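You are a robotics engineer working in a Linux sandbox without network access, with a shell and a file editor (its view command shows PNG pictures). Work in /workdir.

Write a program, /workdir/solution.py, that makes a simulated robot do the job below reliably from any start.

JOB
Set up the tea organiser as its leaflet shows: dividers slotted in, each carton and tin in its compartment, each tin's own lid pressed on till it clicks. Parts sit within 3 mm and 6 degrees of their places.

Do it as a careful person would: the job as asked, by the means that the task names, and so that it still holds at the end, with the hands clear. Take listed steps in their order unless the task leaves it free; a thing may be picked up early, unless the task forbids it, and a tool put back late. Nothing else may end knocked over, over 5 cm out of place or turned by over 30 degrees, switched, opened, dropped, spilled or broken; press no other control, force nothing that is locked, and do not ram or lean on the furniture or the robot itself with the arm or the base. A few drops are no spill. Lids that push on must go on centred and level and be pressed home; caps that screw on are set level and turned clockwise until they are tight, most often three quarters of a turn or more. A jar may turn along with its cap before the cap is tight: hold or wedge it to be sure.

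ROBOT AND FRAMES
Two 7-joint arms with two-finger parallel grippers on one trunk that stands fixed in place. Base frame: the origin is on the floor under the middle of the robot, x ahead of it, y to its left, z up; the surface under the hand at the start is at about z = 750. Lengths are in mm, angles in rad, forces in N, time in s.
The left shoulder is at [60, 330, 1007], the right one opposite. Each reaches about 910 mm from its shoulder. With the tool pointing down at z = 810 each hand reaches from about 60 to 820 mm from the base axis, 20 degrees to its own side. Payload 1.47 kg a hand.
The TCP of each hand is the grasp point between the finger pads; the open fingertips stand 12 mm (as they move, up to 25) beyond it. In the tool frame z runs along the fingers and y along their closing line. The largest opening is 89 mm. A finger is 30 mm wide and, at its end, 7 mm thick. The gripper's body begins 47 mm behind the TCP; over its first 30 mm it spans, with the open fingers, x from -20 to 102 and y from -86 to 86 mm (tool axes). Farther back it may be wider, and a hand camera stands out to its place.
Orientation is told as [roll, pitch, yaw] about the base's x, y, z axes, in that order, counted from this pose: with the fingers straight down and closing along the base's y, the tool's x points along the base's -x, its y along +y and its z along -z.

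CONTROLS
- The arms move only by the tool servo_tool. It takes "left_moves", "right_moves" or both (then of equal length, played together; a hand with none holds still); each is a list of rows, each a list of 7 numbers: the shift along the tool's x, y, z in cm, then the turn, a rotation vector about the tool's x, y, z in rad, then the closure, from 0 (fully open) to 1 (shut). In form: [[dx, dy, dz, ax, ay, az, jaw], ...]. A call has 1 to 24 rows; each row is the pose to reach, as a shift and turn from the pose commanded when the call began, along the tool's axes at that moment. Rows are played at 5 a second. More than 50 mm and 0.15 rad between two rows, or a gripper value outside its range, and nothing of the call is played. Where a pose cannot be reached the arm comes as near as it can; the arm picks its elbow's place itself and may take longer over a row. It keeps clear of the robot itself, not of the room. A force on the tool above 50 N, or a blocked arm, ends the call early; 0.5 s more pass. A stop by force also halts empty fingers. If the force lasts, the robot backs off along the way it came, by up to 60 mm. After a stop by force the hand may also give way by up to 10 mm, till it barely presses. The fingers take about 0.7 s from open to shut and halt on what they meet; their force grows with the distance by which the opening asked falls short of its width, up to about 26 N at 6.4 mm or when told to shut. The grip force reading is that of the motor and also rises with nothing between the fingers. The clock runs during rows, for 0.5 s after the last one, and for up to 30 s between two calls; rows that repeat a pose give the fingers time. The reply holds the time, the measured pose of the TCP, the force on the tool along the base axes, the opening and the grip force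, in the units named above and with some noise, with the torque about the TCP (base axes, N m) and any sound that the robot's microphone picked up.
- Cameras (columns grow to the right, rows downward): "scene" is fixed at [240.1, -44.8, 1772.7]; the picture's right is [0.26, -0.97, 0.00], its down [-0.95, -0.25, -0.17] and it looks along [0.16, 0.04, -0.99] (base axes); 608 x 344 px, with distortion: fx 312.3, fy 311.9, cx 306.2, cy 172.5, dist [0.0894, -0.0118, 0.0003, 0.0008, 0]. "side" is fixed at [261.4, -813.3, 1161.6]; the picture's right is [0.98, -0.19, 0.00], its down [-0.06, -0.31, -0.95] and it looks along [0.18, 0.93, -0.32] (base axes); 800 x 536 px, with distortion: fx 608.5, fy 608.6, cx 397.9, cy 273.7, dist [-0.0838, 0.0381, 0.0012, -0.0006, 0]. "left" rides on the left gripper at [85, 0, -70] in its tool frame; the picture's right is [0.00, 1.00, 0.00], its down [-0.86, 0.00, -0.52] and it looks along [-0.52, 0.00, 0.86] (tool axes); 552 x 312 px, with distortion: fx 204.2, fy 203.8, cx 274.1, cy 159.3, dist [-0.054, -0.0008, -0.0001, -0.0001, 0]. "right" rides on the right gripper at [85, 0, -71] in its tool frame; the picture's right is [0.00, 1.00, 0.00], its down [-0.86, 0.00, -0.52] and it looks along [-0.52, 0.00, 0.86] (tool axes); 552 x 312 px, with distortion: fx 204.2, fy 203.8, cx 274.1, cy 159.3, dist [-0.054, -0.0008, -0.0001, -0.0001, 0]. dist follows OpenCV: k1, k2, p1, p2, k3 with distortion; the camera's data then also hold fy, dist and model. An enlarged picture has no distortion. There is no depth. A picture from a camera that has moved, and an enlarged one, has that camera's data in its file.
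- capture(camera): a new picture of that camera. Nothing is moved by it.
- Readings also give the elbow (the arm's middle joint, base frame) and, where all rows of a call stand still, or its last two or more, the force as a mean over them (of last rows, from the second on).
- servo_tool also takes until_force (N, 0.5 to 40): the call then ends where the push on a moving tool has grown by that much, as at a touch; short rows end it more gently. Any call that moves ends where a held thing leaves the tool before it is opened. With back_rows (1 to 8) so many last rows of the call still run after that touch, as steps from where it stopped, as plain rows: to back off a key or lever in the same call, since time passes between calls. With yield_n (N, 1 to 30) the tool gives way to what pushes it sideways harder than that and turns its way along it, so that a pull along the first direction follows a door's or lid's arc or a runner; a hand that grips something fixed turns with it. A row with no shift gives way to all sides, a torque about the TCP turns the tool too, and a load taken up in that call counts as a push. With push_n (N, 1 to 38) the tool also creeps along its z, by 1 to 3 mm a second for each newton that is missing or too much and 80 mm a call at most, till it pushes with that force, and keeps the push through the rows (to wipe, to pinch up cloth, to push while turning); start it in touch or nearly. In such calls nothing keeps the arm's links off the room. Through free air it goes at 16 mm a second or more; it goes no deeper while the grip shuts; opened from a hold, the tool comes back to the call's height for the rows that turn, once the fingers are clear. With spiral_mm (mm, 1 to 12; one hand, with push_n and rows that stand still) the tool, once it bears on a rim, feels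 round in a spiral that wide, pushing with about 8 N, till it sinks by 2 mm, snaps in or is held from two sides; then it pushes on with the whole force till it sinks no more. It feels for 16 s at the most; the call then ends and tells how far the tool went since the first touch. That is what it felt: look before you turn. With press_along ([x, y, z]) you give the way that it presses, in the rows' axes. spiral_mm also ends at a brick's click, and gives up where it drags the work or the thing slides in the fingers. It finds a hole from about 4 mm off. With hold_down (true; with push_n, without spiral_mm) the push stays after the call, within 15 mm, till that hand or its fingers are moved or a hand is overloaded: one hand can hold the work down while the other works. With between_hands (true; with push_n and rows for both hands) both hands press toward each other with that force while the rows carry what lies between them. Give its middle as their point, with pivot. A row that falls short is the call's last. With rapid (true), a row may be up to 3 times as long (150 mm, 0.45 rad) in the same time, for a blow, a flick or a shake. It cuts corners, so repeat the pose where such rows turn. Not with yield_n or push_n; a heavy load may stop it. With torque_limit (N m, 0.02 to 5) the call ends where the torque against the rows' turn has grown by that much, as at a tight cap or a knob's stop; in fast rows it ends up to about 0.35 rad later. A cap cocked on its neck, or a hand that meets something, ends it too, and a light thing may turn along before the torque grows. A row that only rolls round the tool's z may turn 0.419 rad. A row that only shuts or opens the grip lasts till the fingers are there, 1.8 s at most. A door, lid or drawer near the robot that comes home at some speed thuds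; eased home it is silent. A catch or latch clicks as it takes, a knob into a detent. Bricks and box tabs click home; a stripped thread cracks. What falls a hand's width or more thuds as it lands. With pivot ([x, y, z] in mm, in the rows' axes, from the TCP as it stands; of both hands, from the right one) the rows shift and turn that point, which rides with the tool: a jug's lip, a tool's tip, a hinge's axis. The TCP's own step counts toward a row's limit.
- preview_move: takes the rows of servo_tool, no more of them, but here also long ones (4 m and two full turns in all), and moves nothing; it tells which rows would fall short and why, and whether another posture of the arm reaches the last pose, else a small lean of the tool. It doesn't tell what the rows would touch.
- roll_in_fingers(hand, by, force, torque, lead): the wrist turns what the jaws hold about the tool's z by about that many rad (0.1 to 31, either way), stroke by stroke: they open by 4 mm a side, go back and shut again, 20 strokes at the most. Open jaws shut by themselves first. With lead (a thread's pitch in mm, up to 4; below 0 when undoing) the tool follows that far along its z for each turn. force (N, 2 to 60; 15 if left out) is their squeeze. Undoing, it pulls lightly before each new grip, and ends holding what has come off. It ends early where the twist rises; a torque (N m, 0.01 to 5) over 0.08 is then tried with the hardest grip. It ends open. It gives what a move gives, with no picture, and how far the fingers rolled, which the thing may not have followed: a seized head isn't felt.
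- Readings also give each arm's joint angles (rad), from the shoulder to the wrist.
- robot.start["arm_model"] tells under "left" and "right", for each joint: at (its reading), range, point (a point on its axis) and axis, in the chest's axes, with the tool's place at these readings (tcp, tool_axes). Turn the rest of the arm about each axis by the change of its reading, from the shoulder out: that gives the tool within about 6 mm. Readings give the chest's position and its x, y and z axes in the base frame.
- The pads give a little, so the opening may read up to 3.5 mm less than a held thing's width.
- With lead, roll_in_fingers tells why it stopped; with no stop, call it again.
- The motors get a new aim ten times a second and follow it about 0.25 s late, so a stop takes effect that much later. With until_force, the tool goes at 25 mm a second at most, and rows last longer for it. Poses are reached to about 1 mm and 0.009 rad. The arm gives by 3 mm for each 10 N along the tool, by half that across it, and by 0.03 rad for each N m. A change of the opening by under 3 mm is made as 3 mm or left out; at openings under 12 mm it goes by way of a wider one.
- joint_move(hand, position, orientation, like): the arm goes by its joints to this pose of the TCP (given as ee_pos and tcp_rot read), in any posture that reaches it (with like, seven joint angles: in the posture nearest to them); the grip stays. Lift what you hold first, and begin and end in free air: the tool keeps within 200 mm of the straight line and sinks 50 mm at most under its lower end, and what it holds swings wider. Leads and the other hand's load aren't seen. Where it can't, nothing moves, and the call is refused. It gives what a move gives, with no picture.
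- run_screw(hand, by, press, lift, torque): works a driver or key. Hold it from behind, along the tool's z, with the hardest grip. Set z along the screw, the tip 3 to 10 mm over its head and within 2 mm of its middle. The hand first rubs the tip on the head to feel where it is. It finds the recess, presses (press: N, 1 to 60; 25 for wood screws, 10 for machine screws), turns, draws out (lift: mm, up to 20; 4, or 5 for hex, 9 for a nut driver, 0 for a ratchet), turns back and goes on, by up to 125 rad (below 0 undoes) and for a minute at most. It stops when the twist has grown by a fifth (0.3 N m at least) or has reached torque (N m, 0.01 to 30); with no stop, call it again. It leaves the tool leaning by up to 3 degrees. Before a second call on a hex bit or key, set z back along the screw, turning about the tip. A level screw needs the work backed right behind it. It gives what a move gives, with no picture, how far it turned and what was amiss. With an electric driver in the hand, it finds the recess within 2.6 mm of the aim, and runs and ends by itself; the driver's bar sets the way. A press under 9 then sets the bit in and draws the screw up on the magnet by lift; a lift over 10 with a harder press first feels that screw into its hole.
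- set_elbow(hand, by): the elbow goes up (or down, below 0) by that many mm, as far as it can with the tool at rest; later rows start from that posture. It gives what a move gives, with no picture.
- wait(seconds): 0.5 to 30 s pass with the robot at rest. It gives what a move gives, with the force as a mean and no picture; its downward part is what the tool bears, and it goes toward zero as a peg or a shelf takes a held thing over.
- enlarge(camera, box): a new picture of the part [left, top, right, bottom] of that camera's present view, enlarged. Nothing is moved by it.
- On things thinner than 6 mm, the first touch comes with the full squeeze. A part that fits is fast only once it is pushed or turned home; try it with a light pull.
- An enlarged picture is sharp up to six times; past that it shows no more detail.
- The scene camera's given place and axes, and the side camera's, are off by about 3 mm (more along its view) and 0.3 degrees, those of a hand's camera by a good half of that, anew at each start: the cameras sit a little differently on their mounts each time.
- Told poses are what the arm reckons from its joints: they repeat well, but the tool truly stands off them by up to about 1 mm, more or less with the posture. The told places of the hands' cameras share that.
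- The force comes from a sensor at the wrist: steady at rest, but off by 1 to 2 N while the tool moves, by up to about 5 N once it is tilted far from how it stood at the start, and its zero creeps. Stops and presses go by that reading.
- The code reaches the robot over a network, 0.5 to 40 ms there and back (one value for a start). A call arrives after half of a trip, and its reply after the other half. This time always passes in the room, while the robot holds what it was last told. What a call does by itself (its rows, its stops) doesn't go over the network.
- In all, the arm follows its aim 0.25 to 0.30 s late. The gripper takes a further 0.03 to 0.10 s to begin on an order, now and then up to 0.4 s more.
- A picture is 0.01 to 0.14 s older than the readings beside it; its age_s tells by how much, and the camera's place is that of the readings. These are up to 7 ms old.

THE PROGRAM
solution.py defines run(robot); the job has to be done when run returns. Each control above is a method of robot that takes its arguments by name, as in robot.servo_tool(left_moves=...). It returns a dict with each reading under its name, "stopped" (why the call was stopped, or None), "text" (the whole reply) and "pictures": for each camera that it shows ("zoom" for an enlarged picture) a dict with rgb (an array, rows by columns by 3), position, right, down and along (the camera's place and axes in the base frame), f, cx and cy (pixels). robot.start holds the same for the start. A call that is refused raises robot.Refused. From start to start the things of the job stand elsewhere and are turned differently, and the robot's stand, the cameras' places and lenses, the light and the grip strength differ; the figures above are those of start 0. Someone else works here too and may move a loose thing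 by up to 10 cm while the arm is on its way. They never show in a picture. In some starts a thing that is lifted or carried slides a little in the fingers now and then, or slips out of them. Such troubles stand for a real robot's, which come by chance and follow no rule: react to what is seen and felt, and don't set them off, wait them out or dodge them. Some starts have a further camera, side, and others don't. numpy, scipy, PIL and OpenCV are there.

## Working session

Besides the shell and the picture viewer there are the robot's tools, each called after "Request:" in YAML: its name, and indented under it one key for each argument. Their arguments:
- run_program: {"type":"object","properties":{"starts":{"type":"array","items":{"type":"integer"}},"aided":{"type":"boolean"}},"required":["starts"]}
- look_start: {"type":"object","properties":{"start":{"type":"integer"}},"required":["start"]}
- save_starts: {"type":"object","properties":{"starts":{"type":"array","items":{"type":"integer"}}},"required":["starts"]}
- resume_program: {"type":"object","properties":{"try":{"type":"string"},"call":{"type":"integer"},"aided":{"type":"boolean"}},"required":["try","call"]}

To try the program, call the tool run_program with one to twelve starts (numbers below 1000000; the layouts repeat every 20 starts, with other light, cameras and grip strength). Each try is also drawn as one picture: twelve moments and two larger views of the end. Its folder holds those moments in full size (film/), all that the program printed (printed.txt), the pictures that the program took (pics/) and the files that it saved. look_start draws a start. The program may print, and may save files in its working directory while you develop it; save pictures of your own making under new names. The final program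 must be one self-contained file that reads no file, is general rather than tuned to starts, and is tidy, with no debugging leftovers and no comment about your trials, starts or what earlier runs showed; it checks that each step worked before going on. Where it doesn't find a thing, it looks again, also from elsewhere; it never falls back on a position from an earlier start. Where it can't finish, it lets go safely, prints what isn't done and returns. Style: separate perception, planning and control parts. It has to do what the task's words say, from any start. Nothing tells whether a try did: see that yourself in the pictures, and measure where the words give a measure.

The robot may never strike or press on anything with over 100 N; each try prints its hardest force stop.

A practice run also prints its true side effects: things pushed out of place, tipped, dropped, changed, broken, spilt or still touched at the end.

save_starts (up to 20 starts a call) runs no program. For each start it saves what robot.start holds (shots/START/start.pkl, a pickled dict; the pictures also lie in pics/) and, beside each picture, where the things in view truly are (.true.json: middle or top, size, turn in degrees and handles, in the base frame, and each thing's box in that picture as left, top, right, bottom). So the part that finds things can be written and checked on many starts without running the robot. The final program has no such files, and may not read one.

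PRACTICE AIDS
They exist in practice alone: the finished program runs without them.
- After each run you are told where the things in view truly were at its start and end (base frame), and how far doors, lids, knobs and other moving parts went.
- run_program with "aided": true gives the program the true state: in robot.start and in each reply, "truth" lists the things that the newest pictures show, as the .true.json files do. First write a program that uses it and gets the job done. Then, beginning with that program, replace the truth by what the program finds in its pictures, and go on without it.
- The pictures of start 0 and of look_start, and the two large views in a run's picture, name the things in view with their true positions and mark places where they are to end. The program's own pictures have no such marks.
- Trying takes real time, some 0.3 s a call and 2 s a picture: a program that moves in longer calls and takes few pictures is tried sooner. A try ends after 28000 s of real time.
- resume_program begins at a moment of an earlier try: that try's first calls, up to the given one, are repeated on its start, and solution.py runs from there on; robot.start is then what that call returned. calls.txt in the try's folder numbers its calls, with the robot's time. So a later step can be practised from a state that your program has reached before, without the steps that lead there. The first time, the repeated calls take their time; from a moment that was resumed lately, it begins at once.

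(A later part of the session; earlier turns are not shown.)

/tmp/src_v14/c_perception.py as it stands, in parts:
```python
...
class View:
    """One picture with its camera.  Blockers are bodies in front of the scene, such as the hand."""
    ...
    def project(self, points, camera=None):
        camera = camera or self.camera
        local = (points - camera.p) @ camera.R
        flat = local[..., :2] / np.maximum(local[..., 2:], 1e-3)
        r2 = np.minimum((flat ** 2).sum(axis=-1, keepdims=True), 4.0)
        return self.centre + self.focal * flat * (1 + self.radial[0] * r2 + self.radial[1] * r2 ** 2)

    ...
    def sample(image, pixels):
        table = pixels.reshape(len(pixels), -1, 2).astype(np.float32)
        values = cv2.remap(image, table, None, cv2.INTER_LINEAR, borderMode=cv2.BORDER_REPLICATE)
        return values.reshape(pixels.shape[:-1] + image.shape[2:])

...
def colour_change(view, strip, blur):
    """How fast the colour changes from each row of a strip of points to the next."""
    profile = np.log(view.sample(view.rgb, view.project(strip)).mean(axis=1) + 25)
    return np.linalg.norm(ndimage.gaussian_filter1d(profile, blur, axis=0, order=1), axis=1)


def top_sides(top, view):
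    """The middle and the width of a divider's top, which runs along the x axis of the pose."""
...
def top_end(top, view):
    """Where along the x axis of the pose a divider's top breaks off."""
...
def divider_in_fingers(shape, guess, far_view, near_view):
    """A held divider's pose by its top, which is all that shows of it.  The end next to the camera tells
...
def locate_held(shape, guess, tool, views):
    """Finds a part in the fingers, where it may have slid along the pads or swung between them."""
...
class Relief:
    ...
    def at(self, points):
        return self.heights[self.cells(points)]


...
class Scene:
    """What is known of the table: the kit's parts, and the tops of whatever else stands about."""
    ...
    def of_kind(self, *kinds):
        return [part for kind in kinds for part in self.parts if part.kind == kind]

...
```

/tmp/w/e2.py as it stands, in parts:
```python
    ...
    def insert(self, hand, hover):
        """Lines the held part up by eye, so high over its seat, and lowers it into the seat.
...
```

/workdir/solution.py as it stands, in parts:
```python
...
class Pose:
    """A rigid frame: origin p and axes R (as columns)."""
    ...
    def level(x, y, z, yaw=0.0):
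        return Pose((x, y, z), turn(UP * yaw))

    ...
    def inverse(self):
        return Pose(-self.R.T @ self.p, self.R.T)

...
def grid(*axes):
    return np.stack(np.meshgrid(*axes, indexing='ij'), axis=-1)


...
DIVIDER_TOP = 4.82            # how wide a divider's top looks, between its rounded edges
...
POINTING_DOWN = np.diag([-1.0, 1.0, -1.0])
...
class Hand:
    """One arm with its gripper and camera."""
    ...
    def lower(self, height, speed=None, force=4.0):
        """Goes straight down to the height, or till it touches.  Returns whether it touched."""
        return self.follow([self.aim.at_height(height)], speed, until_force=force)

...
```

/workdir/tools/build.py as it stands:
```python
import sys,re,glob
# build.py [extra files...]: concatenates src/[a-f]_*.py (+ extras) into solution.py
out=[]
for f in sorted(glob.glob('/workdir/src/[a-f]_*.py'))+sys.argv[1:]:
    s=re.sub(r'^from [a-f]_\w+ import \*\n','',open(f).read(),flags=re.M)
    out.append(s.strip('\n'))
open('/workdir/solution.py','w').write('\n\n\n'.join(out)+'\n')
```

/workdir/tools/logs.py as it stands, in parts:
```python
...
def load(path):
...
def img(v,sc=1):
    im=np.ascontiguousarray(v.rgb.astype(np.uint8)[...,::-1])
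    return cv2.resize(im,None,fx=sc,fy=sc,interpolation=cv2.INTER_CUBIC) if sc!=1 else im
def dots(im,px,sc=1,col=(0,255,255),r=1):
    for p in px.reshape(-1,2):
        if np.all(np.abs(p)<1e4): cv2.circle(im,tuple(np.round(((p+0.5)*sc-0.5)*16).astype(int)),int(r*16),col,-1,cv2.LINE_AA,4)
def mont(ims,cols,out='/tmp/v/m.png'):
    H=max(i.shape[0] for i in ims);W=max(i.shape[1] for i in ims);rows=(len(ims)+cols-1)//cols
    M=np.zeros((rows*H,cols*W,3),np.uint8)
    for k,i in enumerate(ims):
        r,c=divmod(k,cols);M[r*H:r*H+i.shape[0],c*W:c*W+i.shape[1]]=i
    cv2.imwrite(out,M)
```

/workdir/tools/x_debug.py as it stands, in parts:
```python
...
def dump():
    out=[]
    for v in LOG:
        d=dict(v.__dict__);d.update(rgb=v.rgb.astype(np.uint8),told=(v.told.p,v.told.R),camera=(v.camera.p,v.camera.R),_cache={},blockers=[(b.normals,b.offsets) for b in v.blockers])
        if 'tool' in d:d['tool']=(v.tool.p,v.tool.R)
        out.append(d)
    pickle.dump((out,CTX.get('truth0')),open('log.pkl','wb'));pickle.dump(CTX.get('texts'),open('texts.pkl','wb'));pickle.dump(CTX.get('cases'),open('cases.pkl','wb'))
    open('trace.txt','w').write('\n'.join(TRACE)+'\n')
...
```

```bash
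cd /workdir; python3 - <<'E'
import cv2,json,numpy as np
d='runs/059_start110/pics/'
ims=[]
for n in (183,186,198,199,202,203,214,261,262,263,278,334):
    im=cv2.imread(d+'%03d_zoom.png'%n);j=json.load(open(d+'%03d_zoom.json'%n));print(n,{k:np.round(v,3).tolist() for k,v in j.items() if k in('position','along','right','f')})
    im=cv2.resize(im,(440,250));cv2.putText(im,str(n),(5,20),0,0.7,(0,255,255),2);ims.append(im)
cv2.imwrite('/tmp/v/m.png',np.vstack([np.hstack(ims[i:i+3]) for i in range(0,12,3)]))
E
```

```text
183 {'position': [398.5, 39.7, 1020.4], 'right': [0.866, -0.501, 0.002], 'along': [-0.257, -0.447, -0.857], 'f': 350.3}
186 {'position': [398.8, 39.6, 891.4], 'right': [0.866, -0.501, 0.001], 'along': [-0.258, -0.448, -0.856], 'f': 195.6}
198 {'position': [504.4, 145.6, 926.7], 'right': [1.0, 0.0, 0.001], 'along': [0.0, -0.511, -0.86], 'f': 831.6}
199 {'position': [504.4, 145.5, 926.7], 'right': [1.0, 0.0, 0.001], 'along': [0.0, -0.511, -0.86], 'f': 531.8}
202 {'position': [504.5, 145.8, 908.4], 'right': [1.0, -0.001, 0.0], 'along': [-0.0, -0.518, -0.855], 'f': 831.6}
203 {'position': [504.5, 145.9, 908.4], 'right': [1.0, -0.001, 0.0], 'along': [-0.0, -0.518, -0.855], 'f': 531.8}
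214 {'position': [503.6, 143.8, 909.3], 'right': [1.0, -0.0, 0.001], 'along': [0.0, -0.519, -0.855], 'f': 211.4}
261 {'position': [502.5, 144.4, 927.0], 'right': [1.0, -0.003, 0.004], 'along': [0.002, -0.522, -0.853], 'f': 831.6}
262 {'position': [502.5, 144.4, 927.0], 'right': [1.0, -0.003, 0.004], 'along': [0.002, -0.522, -0.853], 'f': 531.8}
263 {'position': [502.5, 144.4, 926.9], 'right': [1.0, -0.004, 0.004], 'along': [0.002, -0.523, -0.853], 'f': 234.0}
278 {'position': [503.7, 150.8, 915.8], 'right': [1.0, 0.0, -0.0], 'along': [0.0, -0.568, -0.823], 'f': 231.6}
334 {'position': [417.3, 154.1, 1039.2], 'right': [0.75, 0.662, 0.001], 'along': [0.342, -0.385, -0.857], 'f': 231.3}
```

View /tmp/v/m.png

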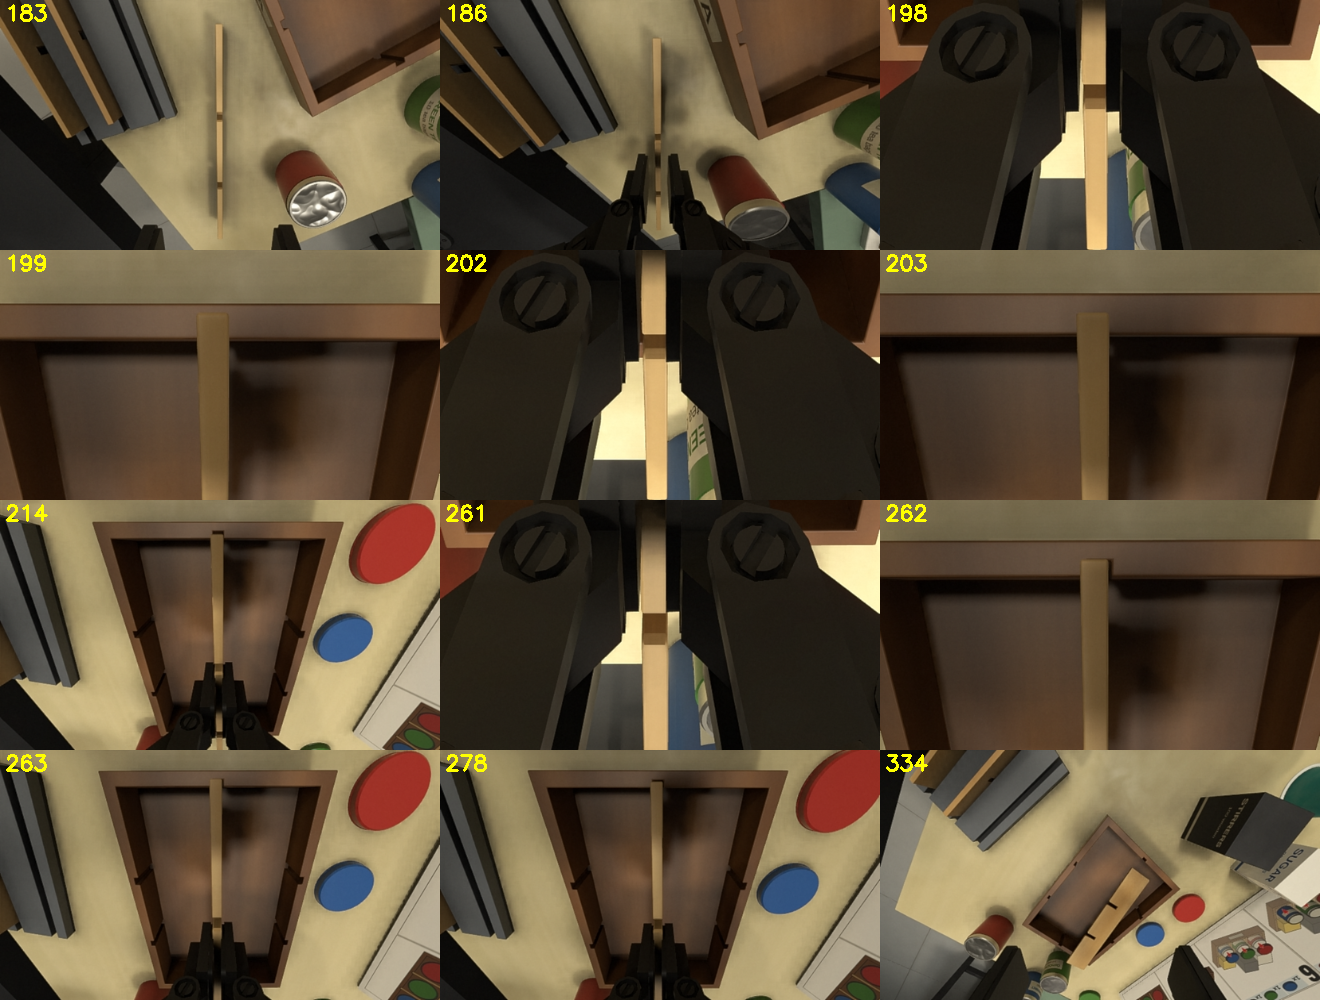

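```bash
cd /workdir; cp solution.py /tmp/solution_final_v14.py; cat tools/probe_truth.py; cat > /tmp/x_probe3.py <<'E'
np.set_printoptions(precision=3,suppress=True,linewidth=200)
def run(robot):
    def show(tag):
        r=robot.wait(seconds=0.5);T=robot.capture(camera='right')['truth']
        print(tag,r['right_ee_pos'],r['right_tcp_rot'],r['right_grip_width'],r['right_contact_force'],r['right_moment'])
        for t in T:
            if t['name'] in('long divider','tea organiser'): print('  ',{k:v for k,v in t.items() if k in('name','centre','yaw','tilt','foot_top_z')})
        return r
    r=show('now');r['pictures']={'right':robot.capture(camera='right')['pictures']['right']};robot.start=r
    h=Hand(robot,'right');h.opening=0
    for k in range(3):
        print(h.lower(h.aim.p[2]-38,7));show('down')
    for box in ([226,0,326,57],[226,255,326,312],[176,100,376,213]): robot.enlarge(camera='right',box=box)
E
python3 tools/build.py /tmp/x_probe3.py
```

```text
import numpy as np
def run(robot):
    T=robot.capture(camera='scene')['truth']
    o=[t for t in T if t['name']=='tea organiser'][0];a=np.radians(o['yaw']);R=np.array([[np.cos(a),np.sin(a)],[-np.sin(a),np.cos(a)]])
    print('org',o['centre'],o['yaw'])
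    for t in T:
        if 'tin' in t['name']: print(t['name'],(R@(np.array(t['centre'])-o['centre'])[:2]).round(1),t['centre'][2],t['yaw'],t['tilt'])
```

Request:
resume_program:
  try: "059_start110"
  call: 181
  aided: true

```text
start 110: the program ran to its end; ended at 390 s after 15 calls; force stops 0; side effects: tea long is still touched; picture: runs/060_start110/film.png
truly, at the start (base frame, mm): tea organiser middle [503.0, 50.0, 771.0], turned -90.0 degrees; long divider middle [381.0, 78.0, 772.0], turned -99.0 degrees; short divider middle [312.0, 89.0, 772.0], turned -99.0 degrees; short divider middle [347.0, 84.0, 772.0], turned -99.0 degrees; red tea tin middle [406.0, -118.0, 783.0], turned 38.0 degrees; green tea tin middle [541.0, -114.0, 783.0], turned -104.0 degrees; blue tea tin middle [531.0, -202.0, 783.0], turned 140.0 degrees; sugar carton middle [645.0, 257.0, 794.0], turned 103.0 degrees; stirrer carton middle [545.0, 235.0, 806.0], turned -66.0 degrees; sweetener carton middle [329.0, 227.0, 784.0], turned -179.0 degrees; red tin lid middle [637.0, 140.0, 755.0], turned -92.0 degrees; green tin lid middle [668.0, -169.0, 755.0], turned -110.0 degrees; blue tin lid middle [630.0, 58.0, 755.0], turned 71.0 degrees; large paper cup middle [343.0, 390.0, 796.0], turned -43.0 degrees; divider stand middle [347.0, 84.0, 757.0], turned -99.0 degrees; medium paper cup middle [503.0, 365.0, 789.0], turned -70.0 degrees
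truly, at the end (base frame, mm): tea organiser middle [503.0, 50.0, 771.0], turned -90.0 degrees; long divider middle [503.0, 48.0, 801.0], turned -90.0 degrees; short divider middle [266.0, 97.0, 772.0], turned -103.0 degrees; short divider middle [302.0, 89.0, 772.0], turned -103.0 degrees; red tea tin middle [406.0, -118.0, 783.0], turned 38.0 degrees; green tea tin middle [541.0, -114.0, 783.0], turned -104.0 degrees; blue tea tin middle [531.0, -202.0, 783.0], turned 140.0 degrees; sugar carton middle [645.0, 257.0, 794.0], turned 103.0 degrees; stirrer carton middle [545.0, 235.0, 806.0], turned -66.0 degrees; sweetener carton middle [329.0, 227.0, 784.0], turned -179.0 degrees; red tin lid middle [637.0, 140.0, 755.0], turned -92.0 degrees; green tin lid middle [668.0, -169.0, 755.0], turned -110.0 degrees; blue tin lid middle [630.0, 58.0, 755.0], turned 71.0 degrees; divider stand middle [302.0, 89.0, 757.0], turned -103.0 degrees; large paper cup middle [343.0, 390.0, 796.0], turned -43.0 degrees; small paper cup middle [338.0, 510.0, 780.0], turned -43.0 degrees
truly, parts that move: pizza box right front ear turns from 90 (shut) to 0 (open) degrees: -0 at the start, -0 to -0 on the way, -0 at the end
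now [503.1, 58.1, 838.8] [0.002, -0.004, -1.571] 4.8 [0.2, -0.4, -0.7] [0.06, 0.02, 0.0]
   {'name': 'tea organiser', 'centre': [503.0, 50.0, 771.0], 'yaw': -90.0, 'tilt': 0, 'foot_top_z': [750.0, 792.0]}
   {'name': 'long divider', 'centre': [503.0, 48.0, 813.0], 'yaw': -90.0, 'tilt': 0, 'foot_top_z': [795.0, 832.0]}
True
down [503.2, 58.6, 828.8] [0.002, -0.004, -1.571] 4.8 [0.2, -0.3, -1.4] [0.02, 0.05, -0.01]
   {'name': 'tea organiser', 'centre': [503.0, 50.0, 771.0], 'yaw': -90.0, 'tilt': 0, 'foot_top_z': [750.0, 792.0]}
   {'name': 'long divider', 'centre': [503.0, 48.0, 804.0], 'yaw': -90.0, 'tilt': 3, 'foot_top_z': [781.0, 828.0]}
True
down [503.4, 58.9, 826.9] [0.002, 0.0, -1.572] 4.8 [0.6, -0.4, -1.4] [0.05, 0.08, 0.0]
   {'name': 'tea organiser', 'centre': [503.0, 50.0, 771.0], 'yaw': -90.0, 'tilt': 0, 'foot_top_z': [750.0, 792.0]}
   {'name': 'long divider', 'centre': [503.0, 48.0, 803.0], 'yaw': -90.0, 'tilt': 5, 'foot_top_z': [777.0, 829.0]}
True
down [503.3, 59.0, 824.4] [0.002, 0.0, -1.572] 4.8 [0.3, -0.3, -1.2] [0.05, 0.04, 0.0]
   {'name': 'tea organiser', 'centre': [503.0, 50.0, 771.0], 'yaw': -90.0, 'tilt': 0, 'foot_top_z': [750.0, 792.0]}
   {'name': 'long divider', 'centre': [503.0, 48.0, 801.0], 'yaw': -90.0, 'tilt': 6, 'foot_top_z': [773.0, 829.0]}
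```

```bash
cd /workdir; cp /tmp/solution_final_v14.py solution.py; cat > /tmp/t_110.py <<'E'
import sys,json;sys.path.insert(0,'/workdir/tools')
from logs import *
import c_perception as CP
d='/workdir/runs/059_start110/pics/'
def pic(n):
    j=json.load(open(d+n+'.json'));j['rgb']=cv2.imread(d+n+'.png')[...,::-1];return j
S=Scene();shape=S.of_kind('divider')[0].shape
ims=[]
for a,b in((198,199),(202,203),(409,410),(413,414)):
    far,near=View(pic('%03d_zoom'%a)),View(pic('%03d_zoom'%b))
    axes=np.array([[0,1,0],[-0.857,0,-0.515],[-0.515,0,0.857]]).T
    mount=Pose((85,0,-71),Rotation.from_matrix(axes).as_matrix());tool=near.told@mount.inverse()
    guess=tool@Pose.level(0,0,0,0)@(Pose((-10.5,0,43.1),POINTING_DOWN)).inverse()
    length,_,height=shape.size
    eye=guess.inverse()@near.camera.p
    spot=Pose.level(np.sign(eye[0])*(length/2-15),0,height,np.pi*(eye[0]<0))
    middle,width=top_sides(guess@spot,near);sunk=(DIVIDER_TOP/width-1)*(eye[2]-height)
    top=guess@spot@Pose((0,middle,0));e=top_end(top@Pose((15,0,0)),near)
    along=np.arange(-13,20,0.1);ch=colour_change(near,top@Pose((15,0,0))@grid(along,np.linspace(-1.5,1.5,13),[0.0])[:,:,0],5)
    pk=(ch==ndimage.maximum_filter1d(ch,9))&(ch>0.004)
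    print(a,'tool',tool.p.round(1),'mid %.2f width %.2f sunk %.1f end %.1f'%(middle,width,sunk,e),list(zip(along[pk].round(1),ch[pk].round(3))))
    st=divider_in_fingers(shape,guess,far,near);f=locate_held(shape,guess,tool,[far,near]);print('   start',(st@shape.middle).round(1),'fit',(f.pose@shape.middle).round(1),f.support)
    im=img(near,1.2);dots(im,near.project(f.pose@shape.edges[:,:3]),1.2);ims.append(im)
mont(ims,2)
E
python3 /tmp/t_110.py
```

```text
198 tool [504.4  60.8 855.3] mid 1.60 width 4.95 sunk -2.1 end 3.1 [(np.float64(0.8), np.float32(0.008)), (np.float64(1.8), np.float32(0.009)), (np.float64(3.1), np.float32(0.033)), (np.float64(5.2), np.float32(0.005))]
   start [502.9  53.6 830.2] fit [502.9  53.3 830.2] 0.9868421052631579
202 tool [504.4  60.6 837.7] mid 1.61 width 4.98 sunk -2.4 end 4.3 [(np.float64(1.8), np.float32(0.013)), (np.float64(4.3), np.float32(0.04)), (np.float64(6.8), np.float32(0.004))]
   start [502.8  54.3 812.7] fit [502.9  54.2 812.7] 0.8795180722891566
409 tool [504.5  59.4 854.6] mid 1.60 width 4.95 sunk -2.1 end 2.1 [(np.float64(2.1), np.float32(0.017)), (np.float64(3.9), np.float32(0.031)), (np.float64(6.3), np.float32(0.005))]
   start [502.9  51.  829.5] fit [503.   51.  829.5] 0.9534883720930233
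413 tool [504.8  59.3 838.1] mid 1.56 width 4.93 sunk -1.7 end 2.1 [(np.float64(2.1), np.float32(0.03)), (np.float64(3.7), np.float32(0.008)), (np.float64(4.8), np.float32(0.039)), (np.float64(6.9), np.float32(0.004))]
   start [503.2  50.9 813. ] fit [503.4  50.8 813. ] 0.9452054794520548
```

View /tmp/v/m.png

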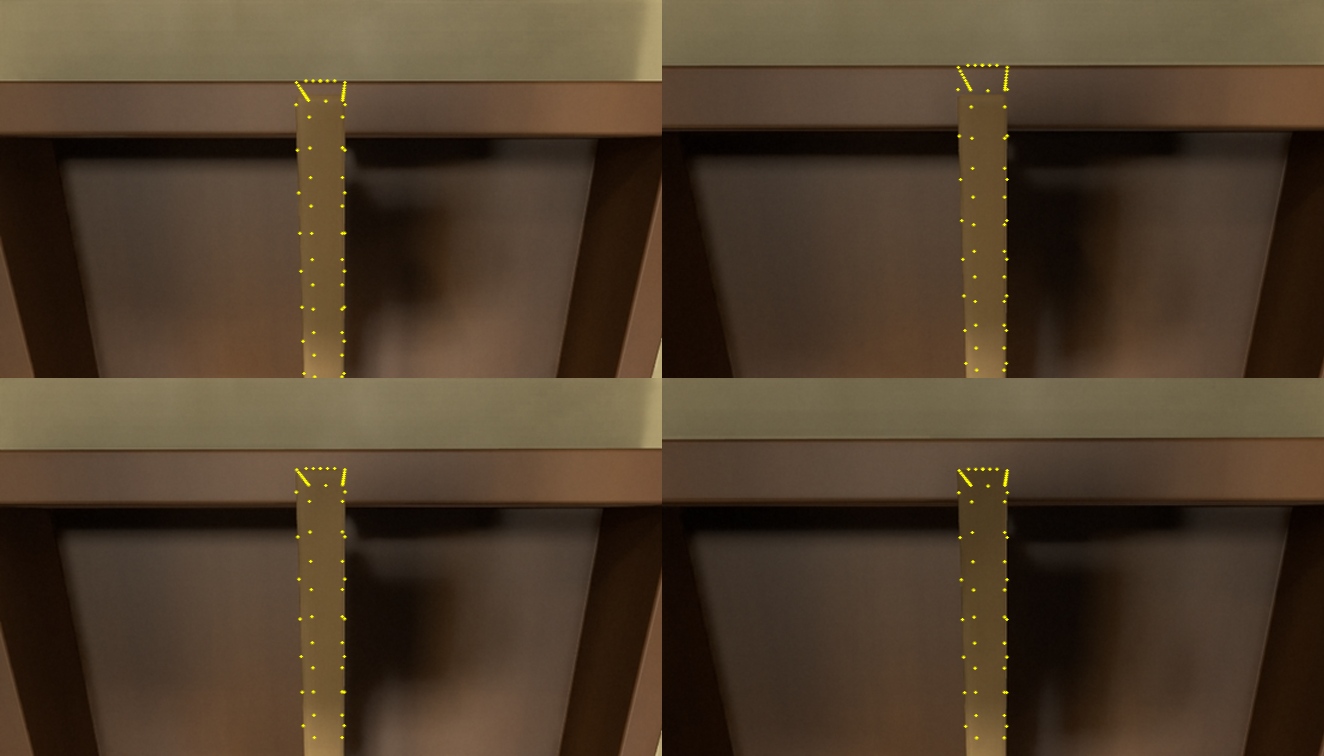

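```bash
cd /workdir; cat tools/t_held_collect.py; cat tools/t_held.py; ls -la /tmp/*.pkl | head -20; du -sh runs; ls runs/*/log.pkl | wc -l; nproc; free -g | head -2
```

```text
import sys,glob,pickle
sys.path.insert(0,'tools')
from logs import *
out=[]
for path in sorted(glob.glob('runs/0[23]*/log.pkl')):
    if int(path[5:8])<22: continue
    try: L,T=pickle.load(open(path,'rb'))
    except Exception as e: print(path,e);continue
    vs=[d for d in L if d.get('tag') in('measure_load','<listcomp>') and d.get('load') is not None and d.get('truth')]
    i=0
    while i+1<len(vs):
        a,b=vs[i],vs[i+1]
        if b['call']==a['call']+1 and np.allclose(a['tool'][0],b['tool'][0]):
            held=Pose(*a['tool'])@Pose(*a['load']);c=held@np.array([0,0,18.])
            ts=[t for t in b['truth'] if 'divider' in t['name'] and 'stand' not in t['name']]
            if ts:
                t=min(ts,key=lambda t:np.linalg.norm(t['centre']-c))
                if np.linalg.norm(t['centre']-c)<15: out.append((path[5:-8],a,b,t))
            i+=2
        else: i+=1
print(len(out));pickle.dump(out,open('/tmp/w/held.pkl','wb'))
print(out[0][3])
import sys,pickle
sys.path.insert(0,'tools')
from logs import *
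def mk(d):
    v=View.__new__(View);v.__dict__.update(d);v._cache={}
    v.told=Pose(*d['told']);v.camera=Pose(*d['camera']);v.rgb=d['rgb'].astype(np.float32)
    v.blockers=[Solid(*b) for b in d['blockers']];v.tool=Pose(*d['tool']);return v
S=Scene();shapes={'long divider':S.of_kind('divider')[0].shape,'short divider':S.of_kind('divider')[1].shape}
def cases():
    for run,a,b,t in pickle.load(open('/tmp/w/held.pkl','rb')):
        vs=[mk(a),mk(b)];sh=shapes[t['name']];tool=vs[0].tool
        yield run,vs,sh,tool,tool@Pose(*a['load']),t
def report(fn,show=lambda r:False):
    rows=[]
    for run,vs,sh,tool,guess,t in cases():
        fit=fn(sh,guess,tool,vs)
        c=fit.pose@sh.middle;e=c-t['centre'];ax=tool.R[:,0]
        near=fit.pose.R[:,0]*np.sign(fit.pose.R[:,0]@ax);pitch=-np.degrees(near[2])
        tt=np.degrees((t['foot_top_z'][1]-t['foot_top_z'][0]-36)/sh.size[0])
        r=(e@ax,e[2],pitch,tt,t['tilt'],fit.support,sh.size[0]);rows.append(r)
        if show(r): print(run,vs[1].call,t['name'][:5],'ex %.1f ez %.1f pitch %.1f true %.1f (%d) s %.2f'%r[:6])
    R=np.array(rows)
    for L in (196,131):
        m=(R[:,6]==L)&(R[:,4]==0)
        print(L,'level n',m.sum(),'mean',R[m,:6].mean(0).round(2),'sd',R[m,:6].std(0).round(2),'max',abs(R[m,:3]).max(0).round(1))
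    return R
if __name__=='__main__':
    report(locate_held,lambda r:r[4]>=2 or abs(r[0])>2 or abs(r[1])>2 or abs(abs(r[2])-r[3])>1.2)
-rw-r--r-- 1 agent agent     70689 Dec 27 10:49 /tmp/a2.pkl
-rw-r--r-- 1 agent agent    123869 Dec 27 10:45 /tmp/cands.pkl
-rw-r--r-- 1 agent agent 373847141 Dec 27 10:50 /tmp/cases.pkl
-rw-r--r-- 1 agent agent 172012479 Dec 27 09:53 /tmp/cases_old.pkl
-rw-r--r-- 1 agent agent    273508 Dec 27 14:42 /tmp/none_1707.pkl
-rw-r--r-- 1 agent agent    273508 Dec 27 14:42 /tmp/none_1708.pkl
-rw-r--r-- 1 agent agent    252149 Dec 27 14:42 /tmp/none_3309.pkl
-rw-r--r-- 1 agent agent    245525 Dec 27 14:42 /tmp/none_3801.pkl
-rw-r--r-- 1 agent agent    245525 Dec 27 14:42 /tmp/none_3802.pkl
-rw-r--r-- 1 agent agent    213718 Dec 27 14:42 /tmp/none_4002.pkl
-rw-r--r-- 1 agent agent    263948 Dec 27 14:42 /tmp/none_4303.pkl
-rw-r--r-- 1 agent agent  90202477 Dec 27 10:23 /tmp/surveys.pkl
-rw-r--r-- 1 agent agent    666068 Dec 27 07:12 /tmp/tones.pkl
14G	runs
113
2
               total        used        free      shared  buff/cache   available
Mem:               3           0           3           0           0           3
```

```bash
cd /workdir; cat > /tmp/coll.py <<'E'
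import sys,glob,pickle,json
sys.path.insert(0,'/workdir/tools')
from logs import *
S=Scene();shapes={196:S.of_kind('divider')[0].shape,131:S.of_kind('divider')[1].shape}
def mk(d):
    v=View.__new__(View);v.__dict__.update(d);v._cache={}
    v.told=Pose(*d['told']);v.camera=Pose(*d['camera']);v.rgb=d['rgb'].astype(np.float32);v.tool=Pose(*d['tool']);return v
ALONG=np.arange(-13,20,0.1);ACROSS=np.arange(-8,8.01,0.25)
out=[]
for path in sorted(glob.glob('/workdir/runs/0[2-5]*/log.pkl')):
    if int(path.split('/')[-2][:3])<22: continue
    try: L,T=pickle.load(open(path,'rb'))
    except Exception as e: continue
    vs=[d for d in L if d.get('tag') in('measure_load','<listcomp>') and d.get('load') is not None];i=0
    while i+1<len(vs):
        a,b=vs[i],vs[i+1]
        if b['call']==a['call']+1 and np.allclose(a['tool'][0],b['tool'][0]):
            near=mk(b);guess=near.tool@Pose(*a['load']);off=abs((guess.inverse()@near.tool.p)[0]);length=196 if off<16 else 131
            eye=guess.inverse()@near.camera.p;spot=Pose.level(np.sign(eye[0])*(length/2-15),0,36,np.pi*(eye[0]<0))
            middle,width=top_sides(guess@spot,near);sunk=(DIVIDER_TOP/width-1)*(eye[2]-36)
            top=guess@spot@Pose((15,middle,-sunk*(sunk>2.8)))
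            patch=near.sample(near.rgb,near.project(top@grid(ALONG,ACROSS,[0.0])[:,:,0]))
            out.append(dict(run=path.split('/')[-2],call=b['call'],length=length,sunk=sunk,patch=patch.astype(np.float32),x0=(near.tool.inverse()@top.p)[0],z=near.tool.p[2]));i+=2
        else: i+=1
d='/workdir/runs/059_start110/pics/'
for b in (199,203,410,414):
    j=json.load(open(d+'%03d_zoom.json'%b));j['rgb']=cv2.imread(d+'%03d_zoom.png'%b)[...,::-1];near=View(j)
    axes=np.array([[0,1,0],[-0.857,0,-0.515],[-0.515,0,0.857]]).T
    tool=near.told@Pose((85,0,-71),Rotation.from_matrix(axes).as_matrix()).inverse();guess=tool@Pose((-10.5,0,43.1),POINTING_DOWN).inverse()
    eye=guess.inverse()@near.camera.p;spot=Pose.level(np.sign(eye[0])*83,0,36,np.pi*(eye[0]<0));middle,width=top_sides(guess@spot,near)
    top=guess@spot@Pose((15+1.8,middle,0));patch=near.sample(near.rgb,near.project(top@grid(ALONG,ACROSS,[0.0])[:,:,0]))
    out.append(dict(run='110',call=b,length=196,sunk=0,patch=patch,x0=77.,z=tool.p[2]))
pickle.dump(out,open('/tmp/ends.pkl','wb'));print(len(out))
E
time python3 /tmp/coll.py
cat > /tmp/t_ends.py <<'E'
import pickle,numpy as np,cv2
from scipy import ndimage
ALONG=np.arange(-13,20,0.1);ACROSS=np.arange(-8,8.01,0.25)
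D=pickle.load(open('/tmp/ends.pkl','rb'))
def prof(p,m): return np.log(p[:,m].mean(axis=1)+25)
def chg(x,blur=5): return np.linalg.norm(ndimage.gaussian_filter1d(x,blur,axis=0,order=1),axis=1)
C=abs(ACROSS)<=1.5
def old(p):
    c=chg(prof(p,C));least=np.clip(0.5*c.max(),0.01,0.015);pk=(c==ndimage.maximum_filter1d(c,9))&(c>least)
    return ALONG[pk.argmax()] if pk.any() else 0.0
def show(idx,fns,out='/tmp/v/m.png'):
    ims=[]
    for i in idx:
        im=cv2.resize(np.clip(D[i]['patch']*1.5,0,255).astype(np.uint8)[::-1,:,::-1],(110,330),interpolation=cv2.INTER_CUBIC).copy()
        for k,f in enumerate(fns):
            y=int(330-(f(D[i]['patch'])+13)*10);cv2.line(im,(k*90,y),(k*90+20,y),((0,0,255),(0,255,0))[k],1)
        cv2.putText(im,str(i),(2,325),0,0.45,(255,255,0),1);ims.append(im)
    while len(ims)%12: ims.append(0*ims[0])
    cv2.imwrite(out,np.vstack([np.hstack(ims[i:i+12]) for i in range(0,len(ims),12)]))
if __name__=='__main__':
    e=np.array([old(d['patch'])+d['x0'] for d in D]);lv=np.array([d['sunk']<=2.8 for d in D])
    print(len(D),lv.sum(),np.histogram(e[lv]-np.median(e),[-20,-5,-3,-2,-1.2,-0.6,0,0.6,1.2,2,3,5,30])[0])
    inner=[];at=[]
    for d in D:
        c=chg(prof(d['patch'],C));k=np.searchsorted(ALONG,old(d['patch'])-1e-6);inner.append(c[:max(1,k-15)].max());at.append(c[k])
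    print('inner',np.percentile(inner,[50,90,97,99,100]).round(4),'at',np.percentile(at,[0,1,3,10,50]).round(4))
E
python3 /tmp/t_ends.py
```

```text
648
648 608 [  4   0   3   8  35 258 228  52  15   5   0   0]
inner [0.0013 0.0076 0.01   0.0121 0.0174] at [0.0114 0.0153 0.0204 0.0368 0.0588]
real	0m19.369s
user	0m12.097s
sys	0m4.281s
```

```bash
cd /workdir; cat > /tmp/t_ends2.py <<'E'
import sys;sys.path.insert(0,'/tmp')
from t_ends import *
SD=(abs(ACROSS)>=3.5)&(abs(ACROSS)<=5.5)
def mk(lo,hi,f=0.5):
    def new(p):
        a,b=prof(p,C),prof(p,SD);c=chg(a);own=np.minimum(c,chg(a-b))
        least=np.clip(f*own.max(),lo,hi);pk=(c==ndimage.maximum_filter1d(c,9))&(c>least)
        return ALONG[pk.argmax()] if pk.any() else 0.0
    return new
o=np.array([old(d['patch']) for d in D]);x0=np.array([d['x0'] for d in D]);lv=np.array([d['sunk']<=2.8 for d in D]);med=np.median(o+x0)
for lo,hi in((0.005,0.015),(0.007,0.015),(0.007,0.02),(0.007,0.03),(0.01,0.015)):
    n=np.array([mk(lo,hi)(d['patch']) for d in D]);df=np.where(abs(n-o)>0.35)[0]
    print(lo,hi,[(int(i),round(float(o[i]),1),round(float(n[i]),1)) for i in df])
new=mk(0.007,0.02);n=np.array([new(d['patch']) for d in D])
idx=list(np.where((abs(n-o)>0.35)|(abs(o+x0-med)>1.5))[0]);print(len(idx),[(int(i),D[i]['run'],D[i]['call']) for i in idx]);show(idx[:48],(old,new))
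E
python3 /tmp/t_ends2.py
```

```text
0.005 0.015 [(0, 1.2, -0.2), (17, 2.0, -0.2), (80, 2.1, 0.4), (422, 2.2, 0.1), (434, 2.0, 0.1), (524, 1.2, 0.3), (608, 0.7, -1.2), (609, 1.0, -1.8), (622, 1.8, 0.3), (623, 1.0, -1.0), (644, 1.3, -1.0), (645, 2.5, -0.0)]
0.007 0.015 [(0, 1.2, -0.2), (17, 2.0, -0.2), (80, 2.1, 0.4), (422, 2.2, 0.1), (434, 2.0, 0.1), (524, 1.2, 0.3), (608, 0.7, -1.2), (609, 1.0, -0.6), (622, 1.8, 0.3), (623, 1.0, -1.0), (644, 1.3, -1.0), (645, 2.5, -0.0)]
0.007 0.02 [(0, 1.2, -0.2), (17, 2.0, -0.2), (80, 2.1, 0.4), (422, 2.2, 0.1), (434, 2.0, 0.1), (524, 1.2, 0.3), (608, 0.7, -1.2), (609, 1.0, -0.6), (622, 1.8, 0.3), (623, 1.0, -1.0), (644, 1.3, -1.0), (645, 2.5, -0.0)]
0.007 0.03 [(0, 1.2, -0.2), (17, 2.0, -0.2), (24, -1.0, 0.9), (32, -1.1, 0.7), (80, 2.1, 0.4), (422, 2.2, 0.1), (434, 2.0, 0.1), (524, 1.2, 0.3), (608, 0.7, -1.2), (609, 1.0, -0.6), (622, 1.8, 0.3), (623, 1.0, -1.0), (644, 1.3, -1.0), (645, 2.5, -0.0)]
0.01 0.015 [(0, 1.2, -0.2), (17, 2.0, -0.2), (80, 2.1, 0.4), (422, 2.2, 0.1), (434, 2.0, 0.1), (609, 1.0, -0.6), (622, 1.8, 0.3), (623, 1.0, -1.0), (645, 2.5, -0.0)]
25 [(0, '022_start11', 57), (17, '022_start15', 61), (25, '022_start9', 106), (27, '022_start9', 118), (29, '022_start9', 131), (31, '022_start9', 146), (33, '022_start9', 159), (80, '024_start2', 165), (216, '029_start47', 56), (217, '029_start47', 60), (246, '030_start30', 58), (247, '030_start30', 63), (422, '038_start53', 71), (434, '038_start55', 71), (524, '041_start68', 71), (608, '052_start87', 140), (609, '052_start87', 144), (613, '052_start87', 370), (622, '052_start91', 122), (623, '052_start91', 126), (640, '057_start89', 148), (644, '110', 199), (645, '110', 203), (646, '110', 410), (647, '110', 414)]
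```

View /tmp/v/m.png

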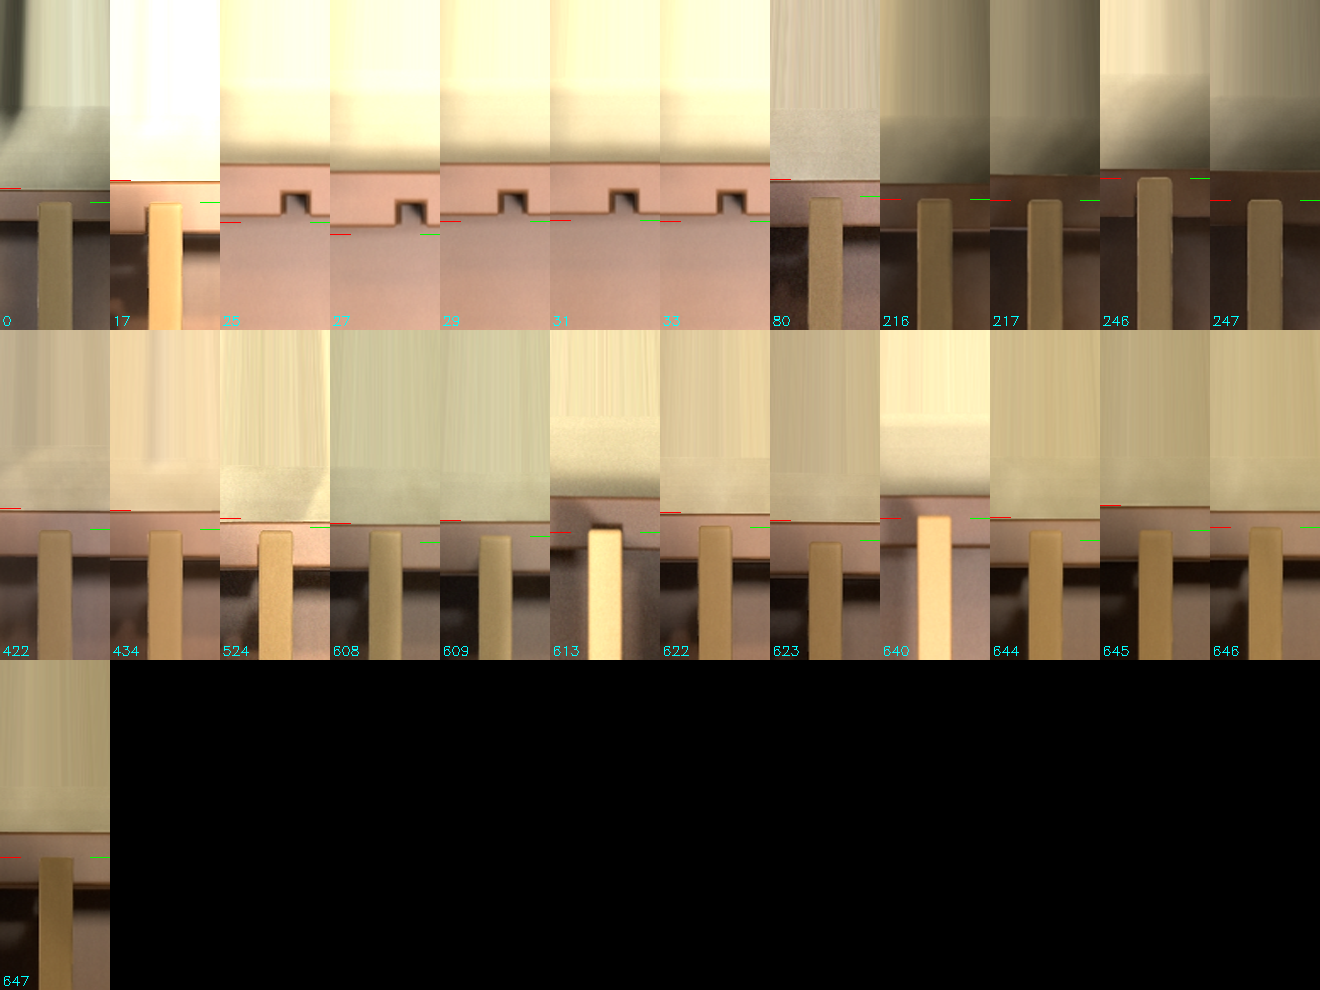

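```bash
cd /workdir && md5sum solution.py && diff -rq src /tmp/src_v14; grep -n "def top_end" -A60 src/c_perception.py; grep -n "def colour_change" -A25 src/c_perception.py; grep -n "top_end\|colour_change" src/*.py
```

```text
f27a2c401e3686fdf0b7e87a603783ab  solution.py
273:def top_end(top, view):
274-    """Where along the x axis of the pose a divider's top breaks off."""
275-    along = np.arange(-13, 20, 0.1)
276-    change = colour_change(view, top @ grid(along, np.linspace(-1.5, 1.5, 13), [0.0])[:, :, 0], 5)
277-    least = np.clip(0.5 * change.max(), 0.01, 0.015)
278-    peaks = (change == ndimage.maximum_filter1d(change, 9)) & (change > least)
279-    return along[peaks.argmax()] if peaks.any() else 0.0
280-
281-
282-def divider_in_fingers(shape, guess, far_view, near_view):
283-    """A held divider's pose by its top, which is all that shows of it.  The end next to the camera tells
284-    by its width whether it has sunk.  If so, the far end or notch tells whether the rest has followed."""
285-    length, _, height = shape.size
286-    eye, inset = guess.inverse() @ near_view.camera.p, 15.0
287-    spot = Pose.level(np.sign(eye[0]) * (length / 2 - inset), 0, height, np.pi * (eye[0] < 0))
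288-    middle, width = top_sides(guess @ spot, near_view)
289-    sunk = (DIVIDER_TOP / width - 1) * (eye[2] - height)
290-    top = guess @ spot @ Pose((0, middle, -sunk * (sunk > 2.8)))
291-    top = top @ Pose((top_end(top @ Pose((inset, 0, 0)), near_view), 0, 0))
292-    if sunk > 2.8:
293-        span = shape.top_run - inset
294-        far = top @ Pose.level(-span, 0, 0, np.pi)
295-        eye = far.inverse() @ far_view.camera.p
296-        beyond = top_end(far, far_view)
297-        top = top @ Pose(R=turn([0, beyond * eye[2] / (beyond - eye[0]) / span, 0]))
298-    return top @ spot.inverse()
299-
300-
301-def locate_held(shape, guess, tool, views):
302-    """Finds a part in the fingers, where it may have slid along the pads or swung between them."""
303-    if shape.kind == 'divider':
304-        start = divider_in_fingers(shape, guess, *views)
305-        return refine(shape, start, views, freedom=HELD_EDGE_ON, reaches=(1.0, 0.6, 0.4, 0.4))
306-    kept = refine(shape, guess, views, freedom=HELD_FAST)
307-    if kept.support > 0.92:
308-        return kept
309-    sideways, load = np.outer(np.arange(-6, 6.1, 0.75), tool.R[:, 0]), tool.inverse() @ guess
310-    fits = []
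311-    for drop in np.arange(-3, 19, 3.0):
312-        poses = [tool.nudged([0, 0, drop, 0, swing, 0]) @ load for swing in np.arange(-4, 5) * 0.035]
313-        start = best_of(shape, poses, sideways, views, (), 1.0)
314-        fits.append(refine(shape, start, views, freedom=HELD))
315-    slid = max(fits, key=lambda fit: fit.support)
316-    return slid if slid.support > kept.support + 0.05 else kept
317-
318-
319-def calibrate(shape, pose, views, solids):
320-    """The error of a hand camera's told mounting, from views of one part with the wrist turned."""
321-    freedom = np.array([30, 30, 0.05, 0.002, 0.002, 0.5, 1.0, 1.0, 1.5, 0.002, 0.002, 0.002])
322-    guess, correction = pose, np.zeros(6)
323-    sightings = [locate(shape, pose, [view], solids).pose for view in views]
324-    for reach in (1.5, 1.0, 1.0, 0.6, 0.6):
325-        system = [np.diag(1 / freedom)]
326-        wanted = [-np.r_[guess.twist_to(pose), correction] / freedom]
327-        for view, seen in zip(views, sightings or [pose] * len(views)):
328-            slopes, offsets, _ = edge_equations(view, shape, seen, solids, reach)
329-            system.append(slopes)
330-            wanted.append(offsets + slopes[:, :6] @ pose.twist_to(seen))
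331-        step = np.linalg.lstsq(np.vstack(system), np.concatenate(wanted), rcond=None)[0]
332-        pose, correction, sightings = pose.nudged(step[:6]), correction + step[6:], None
333-        for view in views:
258:def colour_change(view, strip, blur):
259-    """How fast the colour changes from each row of a strip of points to the next."""
260-    profile = np.log(view.sample(view.rgb, view.project(strip)).mean(axis=1) + 25)
261-    return np.linalg.norm(ndimage.gaussian_filter1d(profile, blur, axis=0, order=1), axis=1)
262-
263-
264-def top_sides(top, view):
265-    """The middle and the width of a divider's top, which runs along the x axis of the pose."""
266-    across = np.arange(-6, 6, 0.025)
267-    change = colour_change(view, top @ grid(np.arange(-7, 7, 0.15), across, [0.0])[:, :, 0].swapaxes(0, 1), 3)
268-    pairs = np.outer(change, change) * (abs(across - across[:, None] - 4.6) < 0.8)
269-    first, second = across[list(np.unravel_index(pairs.argmax(), pairs.shape))]
270-    return (first + second) / 2, second - first
271-
272-
273-def top_end(top, view):
274-    """Where along the x axis of the pose a divider's top breaks off."""
275-    along = np.arange(-13, 20, 0.1)
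276-    change = colour_change(view, top @ grid(along, np.linspace(-1.5, 1.5, 13), [0.0])[:, :, 0], 5)
277-    least = np.clip(0.5 * change.max(), 0.01, 0.015)
278-    peaks = (change == ndimage.maximum_filter1d(change, 9)) & (change > least)
279-    return along[peaks.argmax()] if peaks.any() else 0.0
280-
281-
282-def divider_in_fingers(shape, guess, far_view, near_view):
283-    """A held divider's pose by its top, which is all that shows of it.  The end next to the camera tells
src/c_perception.py:258:def colour_change(view, strip, blur):
src/c_perception.py:267:    change = colour_change(view, top @ grid(np.arange(-7, 7, 0.15), across, [0.0])[:, :, 0].swapaxes(0, 1), 3)
src/c_perception.py:273:def top_end(top, view):
src/c_perception.py:276:    change = colour_change(view, top @ grid(along, np.linspace(-1.5, 1.5, 13), [0.0])[:, :, 0], 5)
src/c_perception.py:291:    top = top @ Pose((top_end(top @ Pose((inset, 0, 0)), near_view), 0, 0))
src/c_perception.py:296:        beyond = top_end(far, far_view)
```

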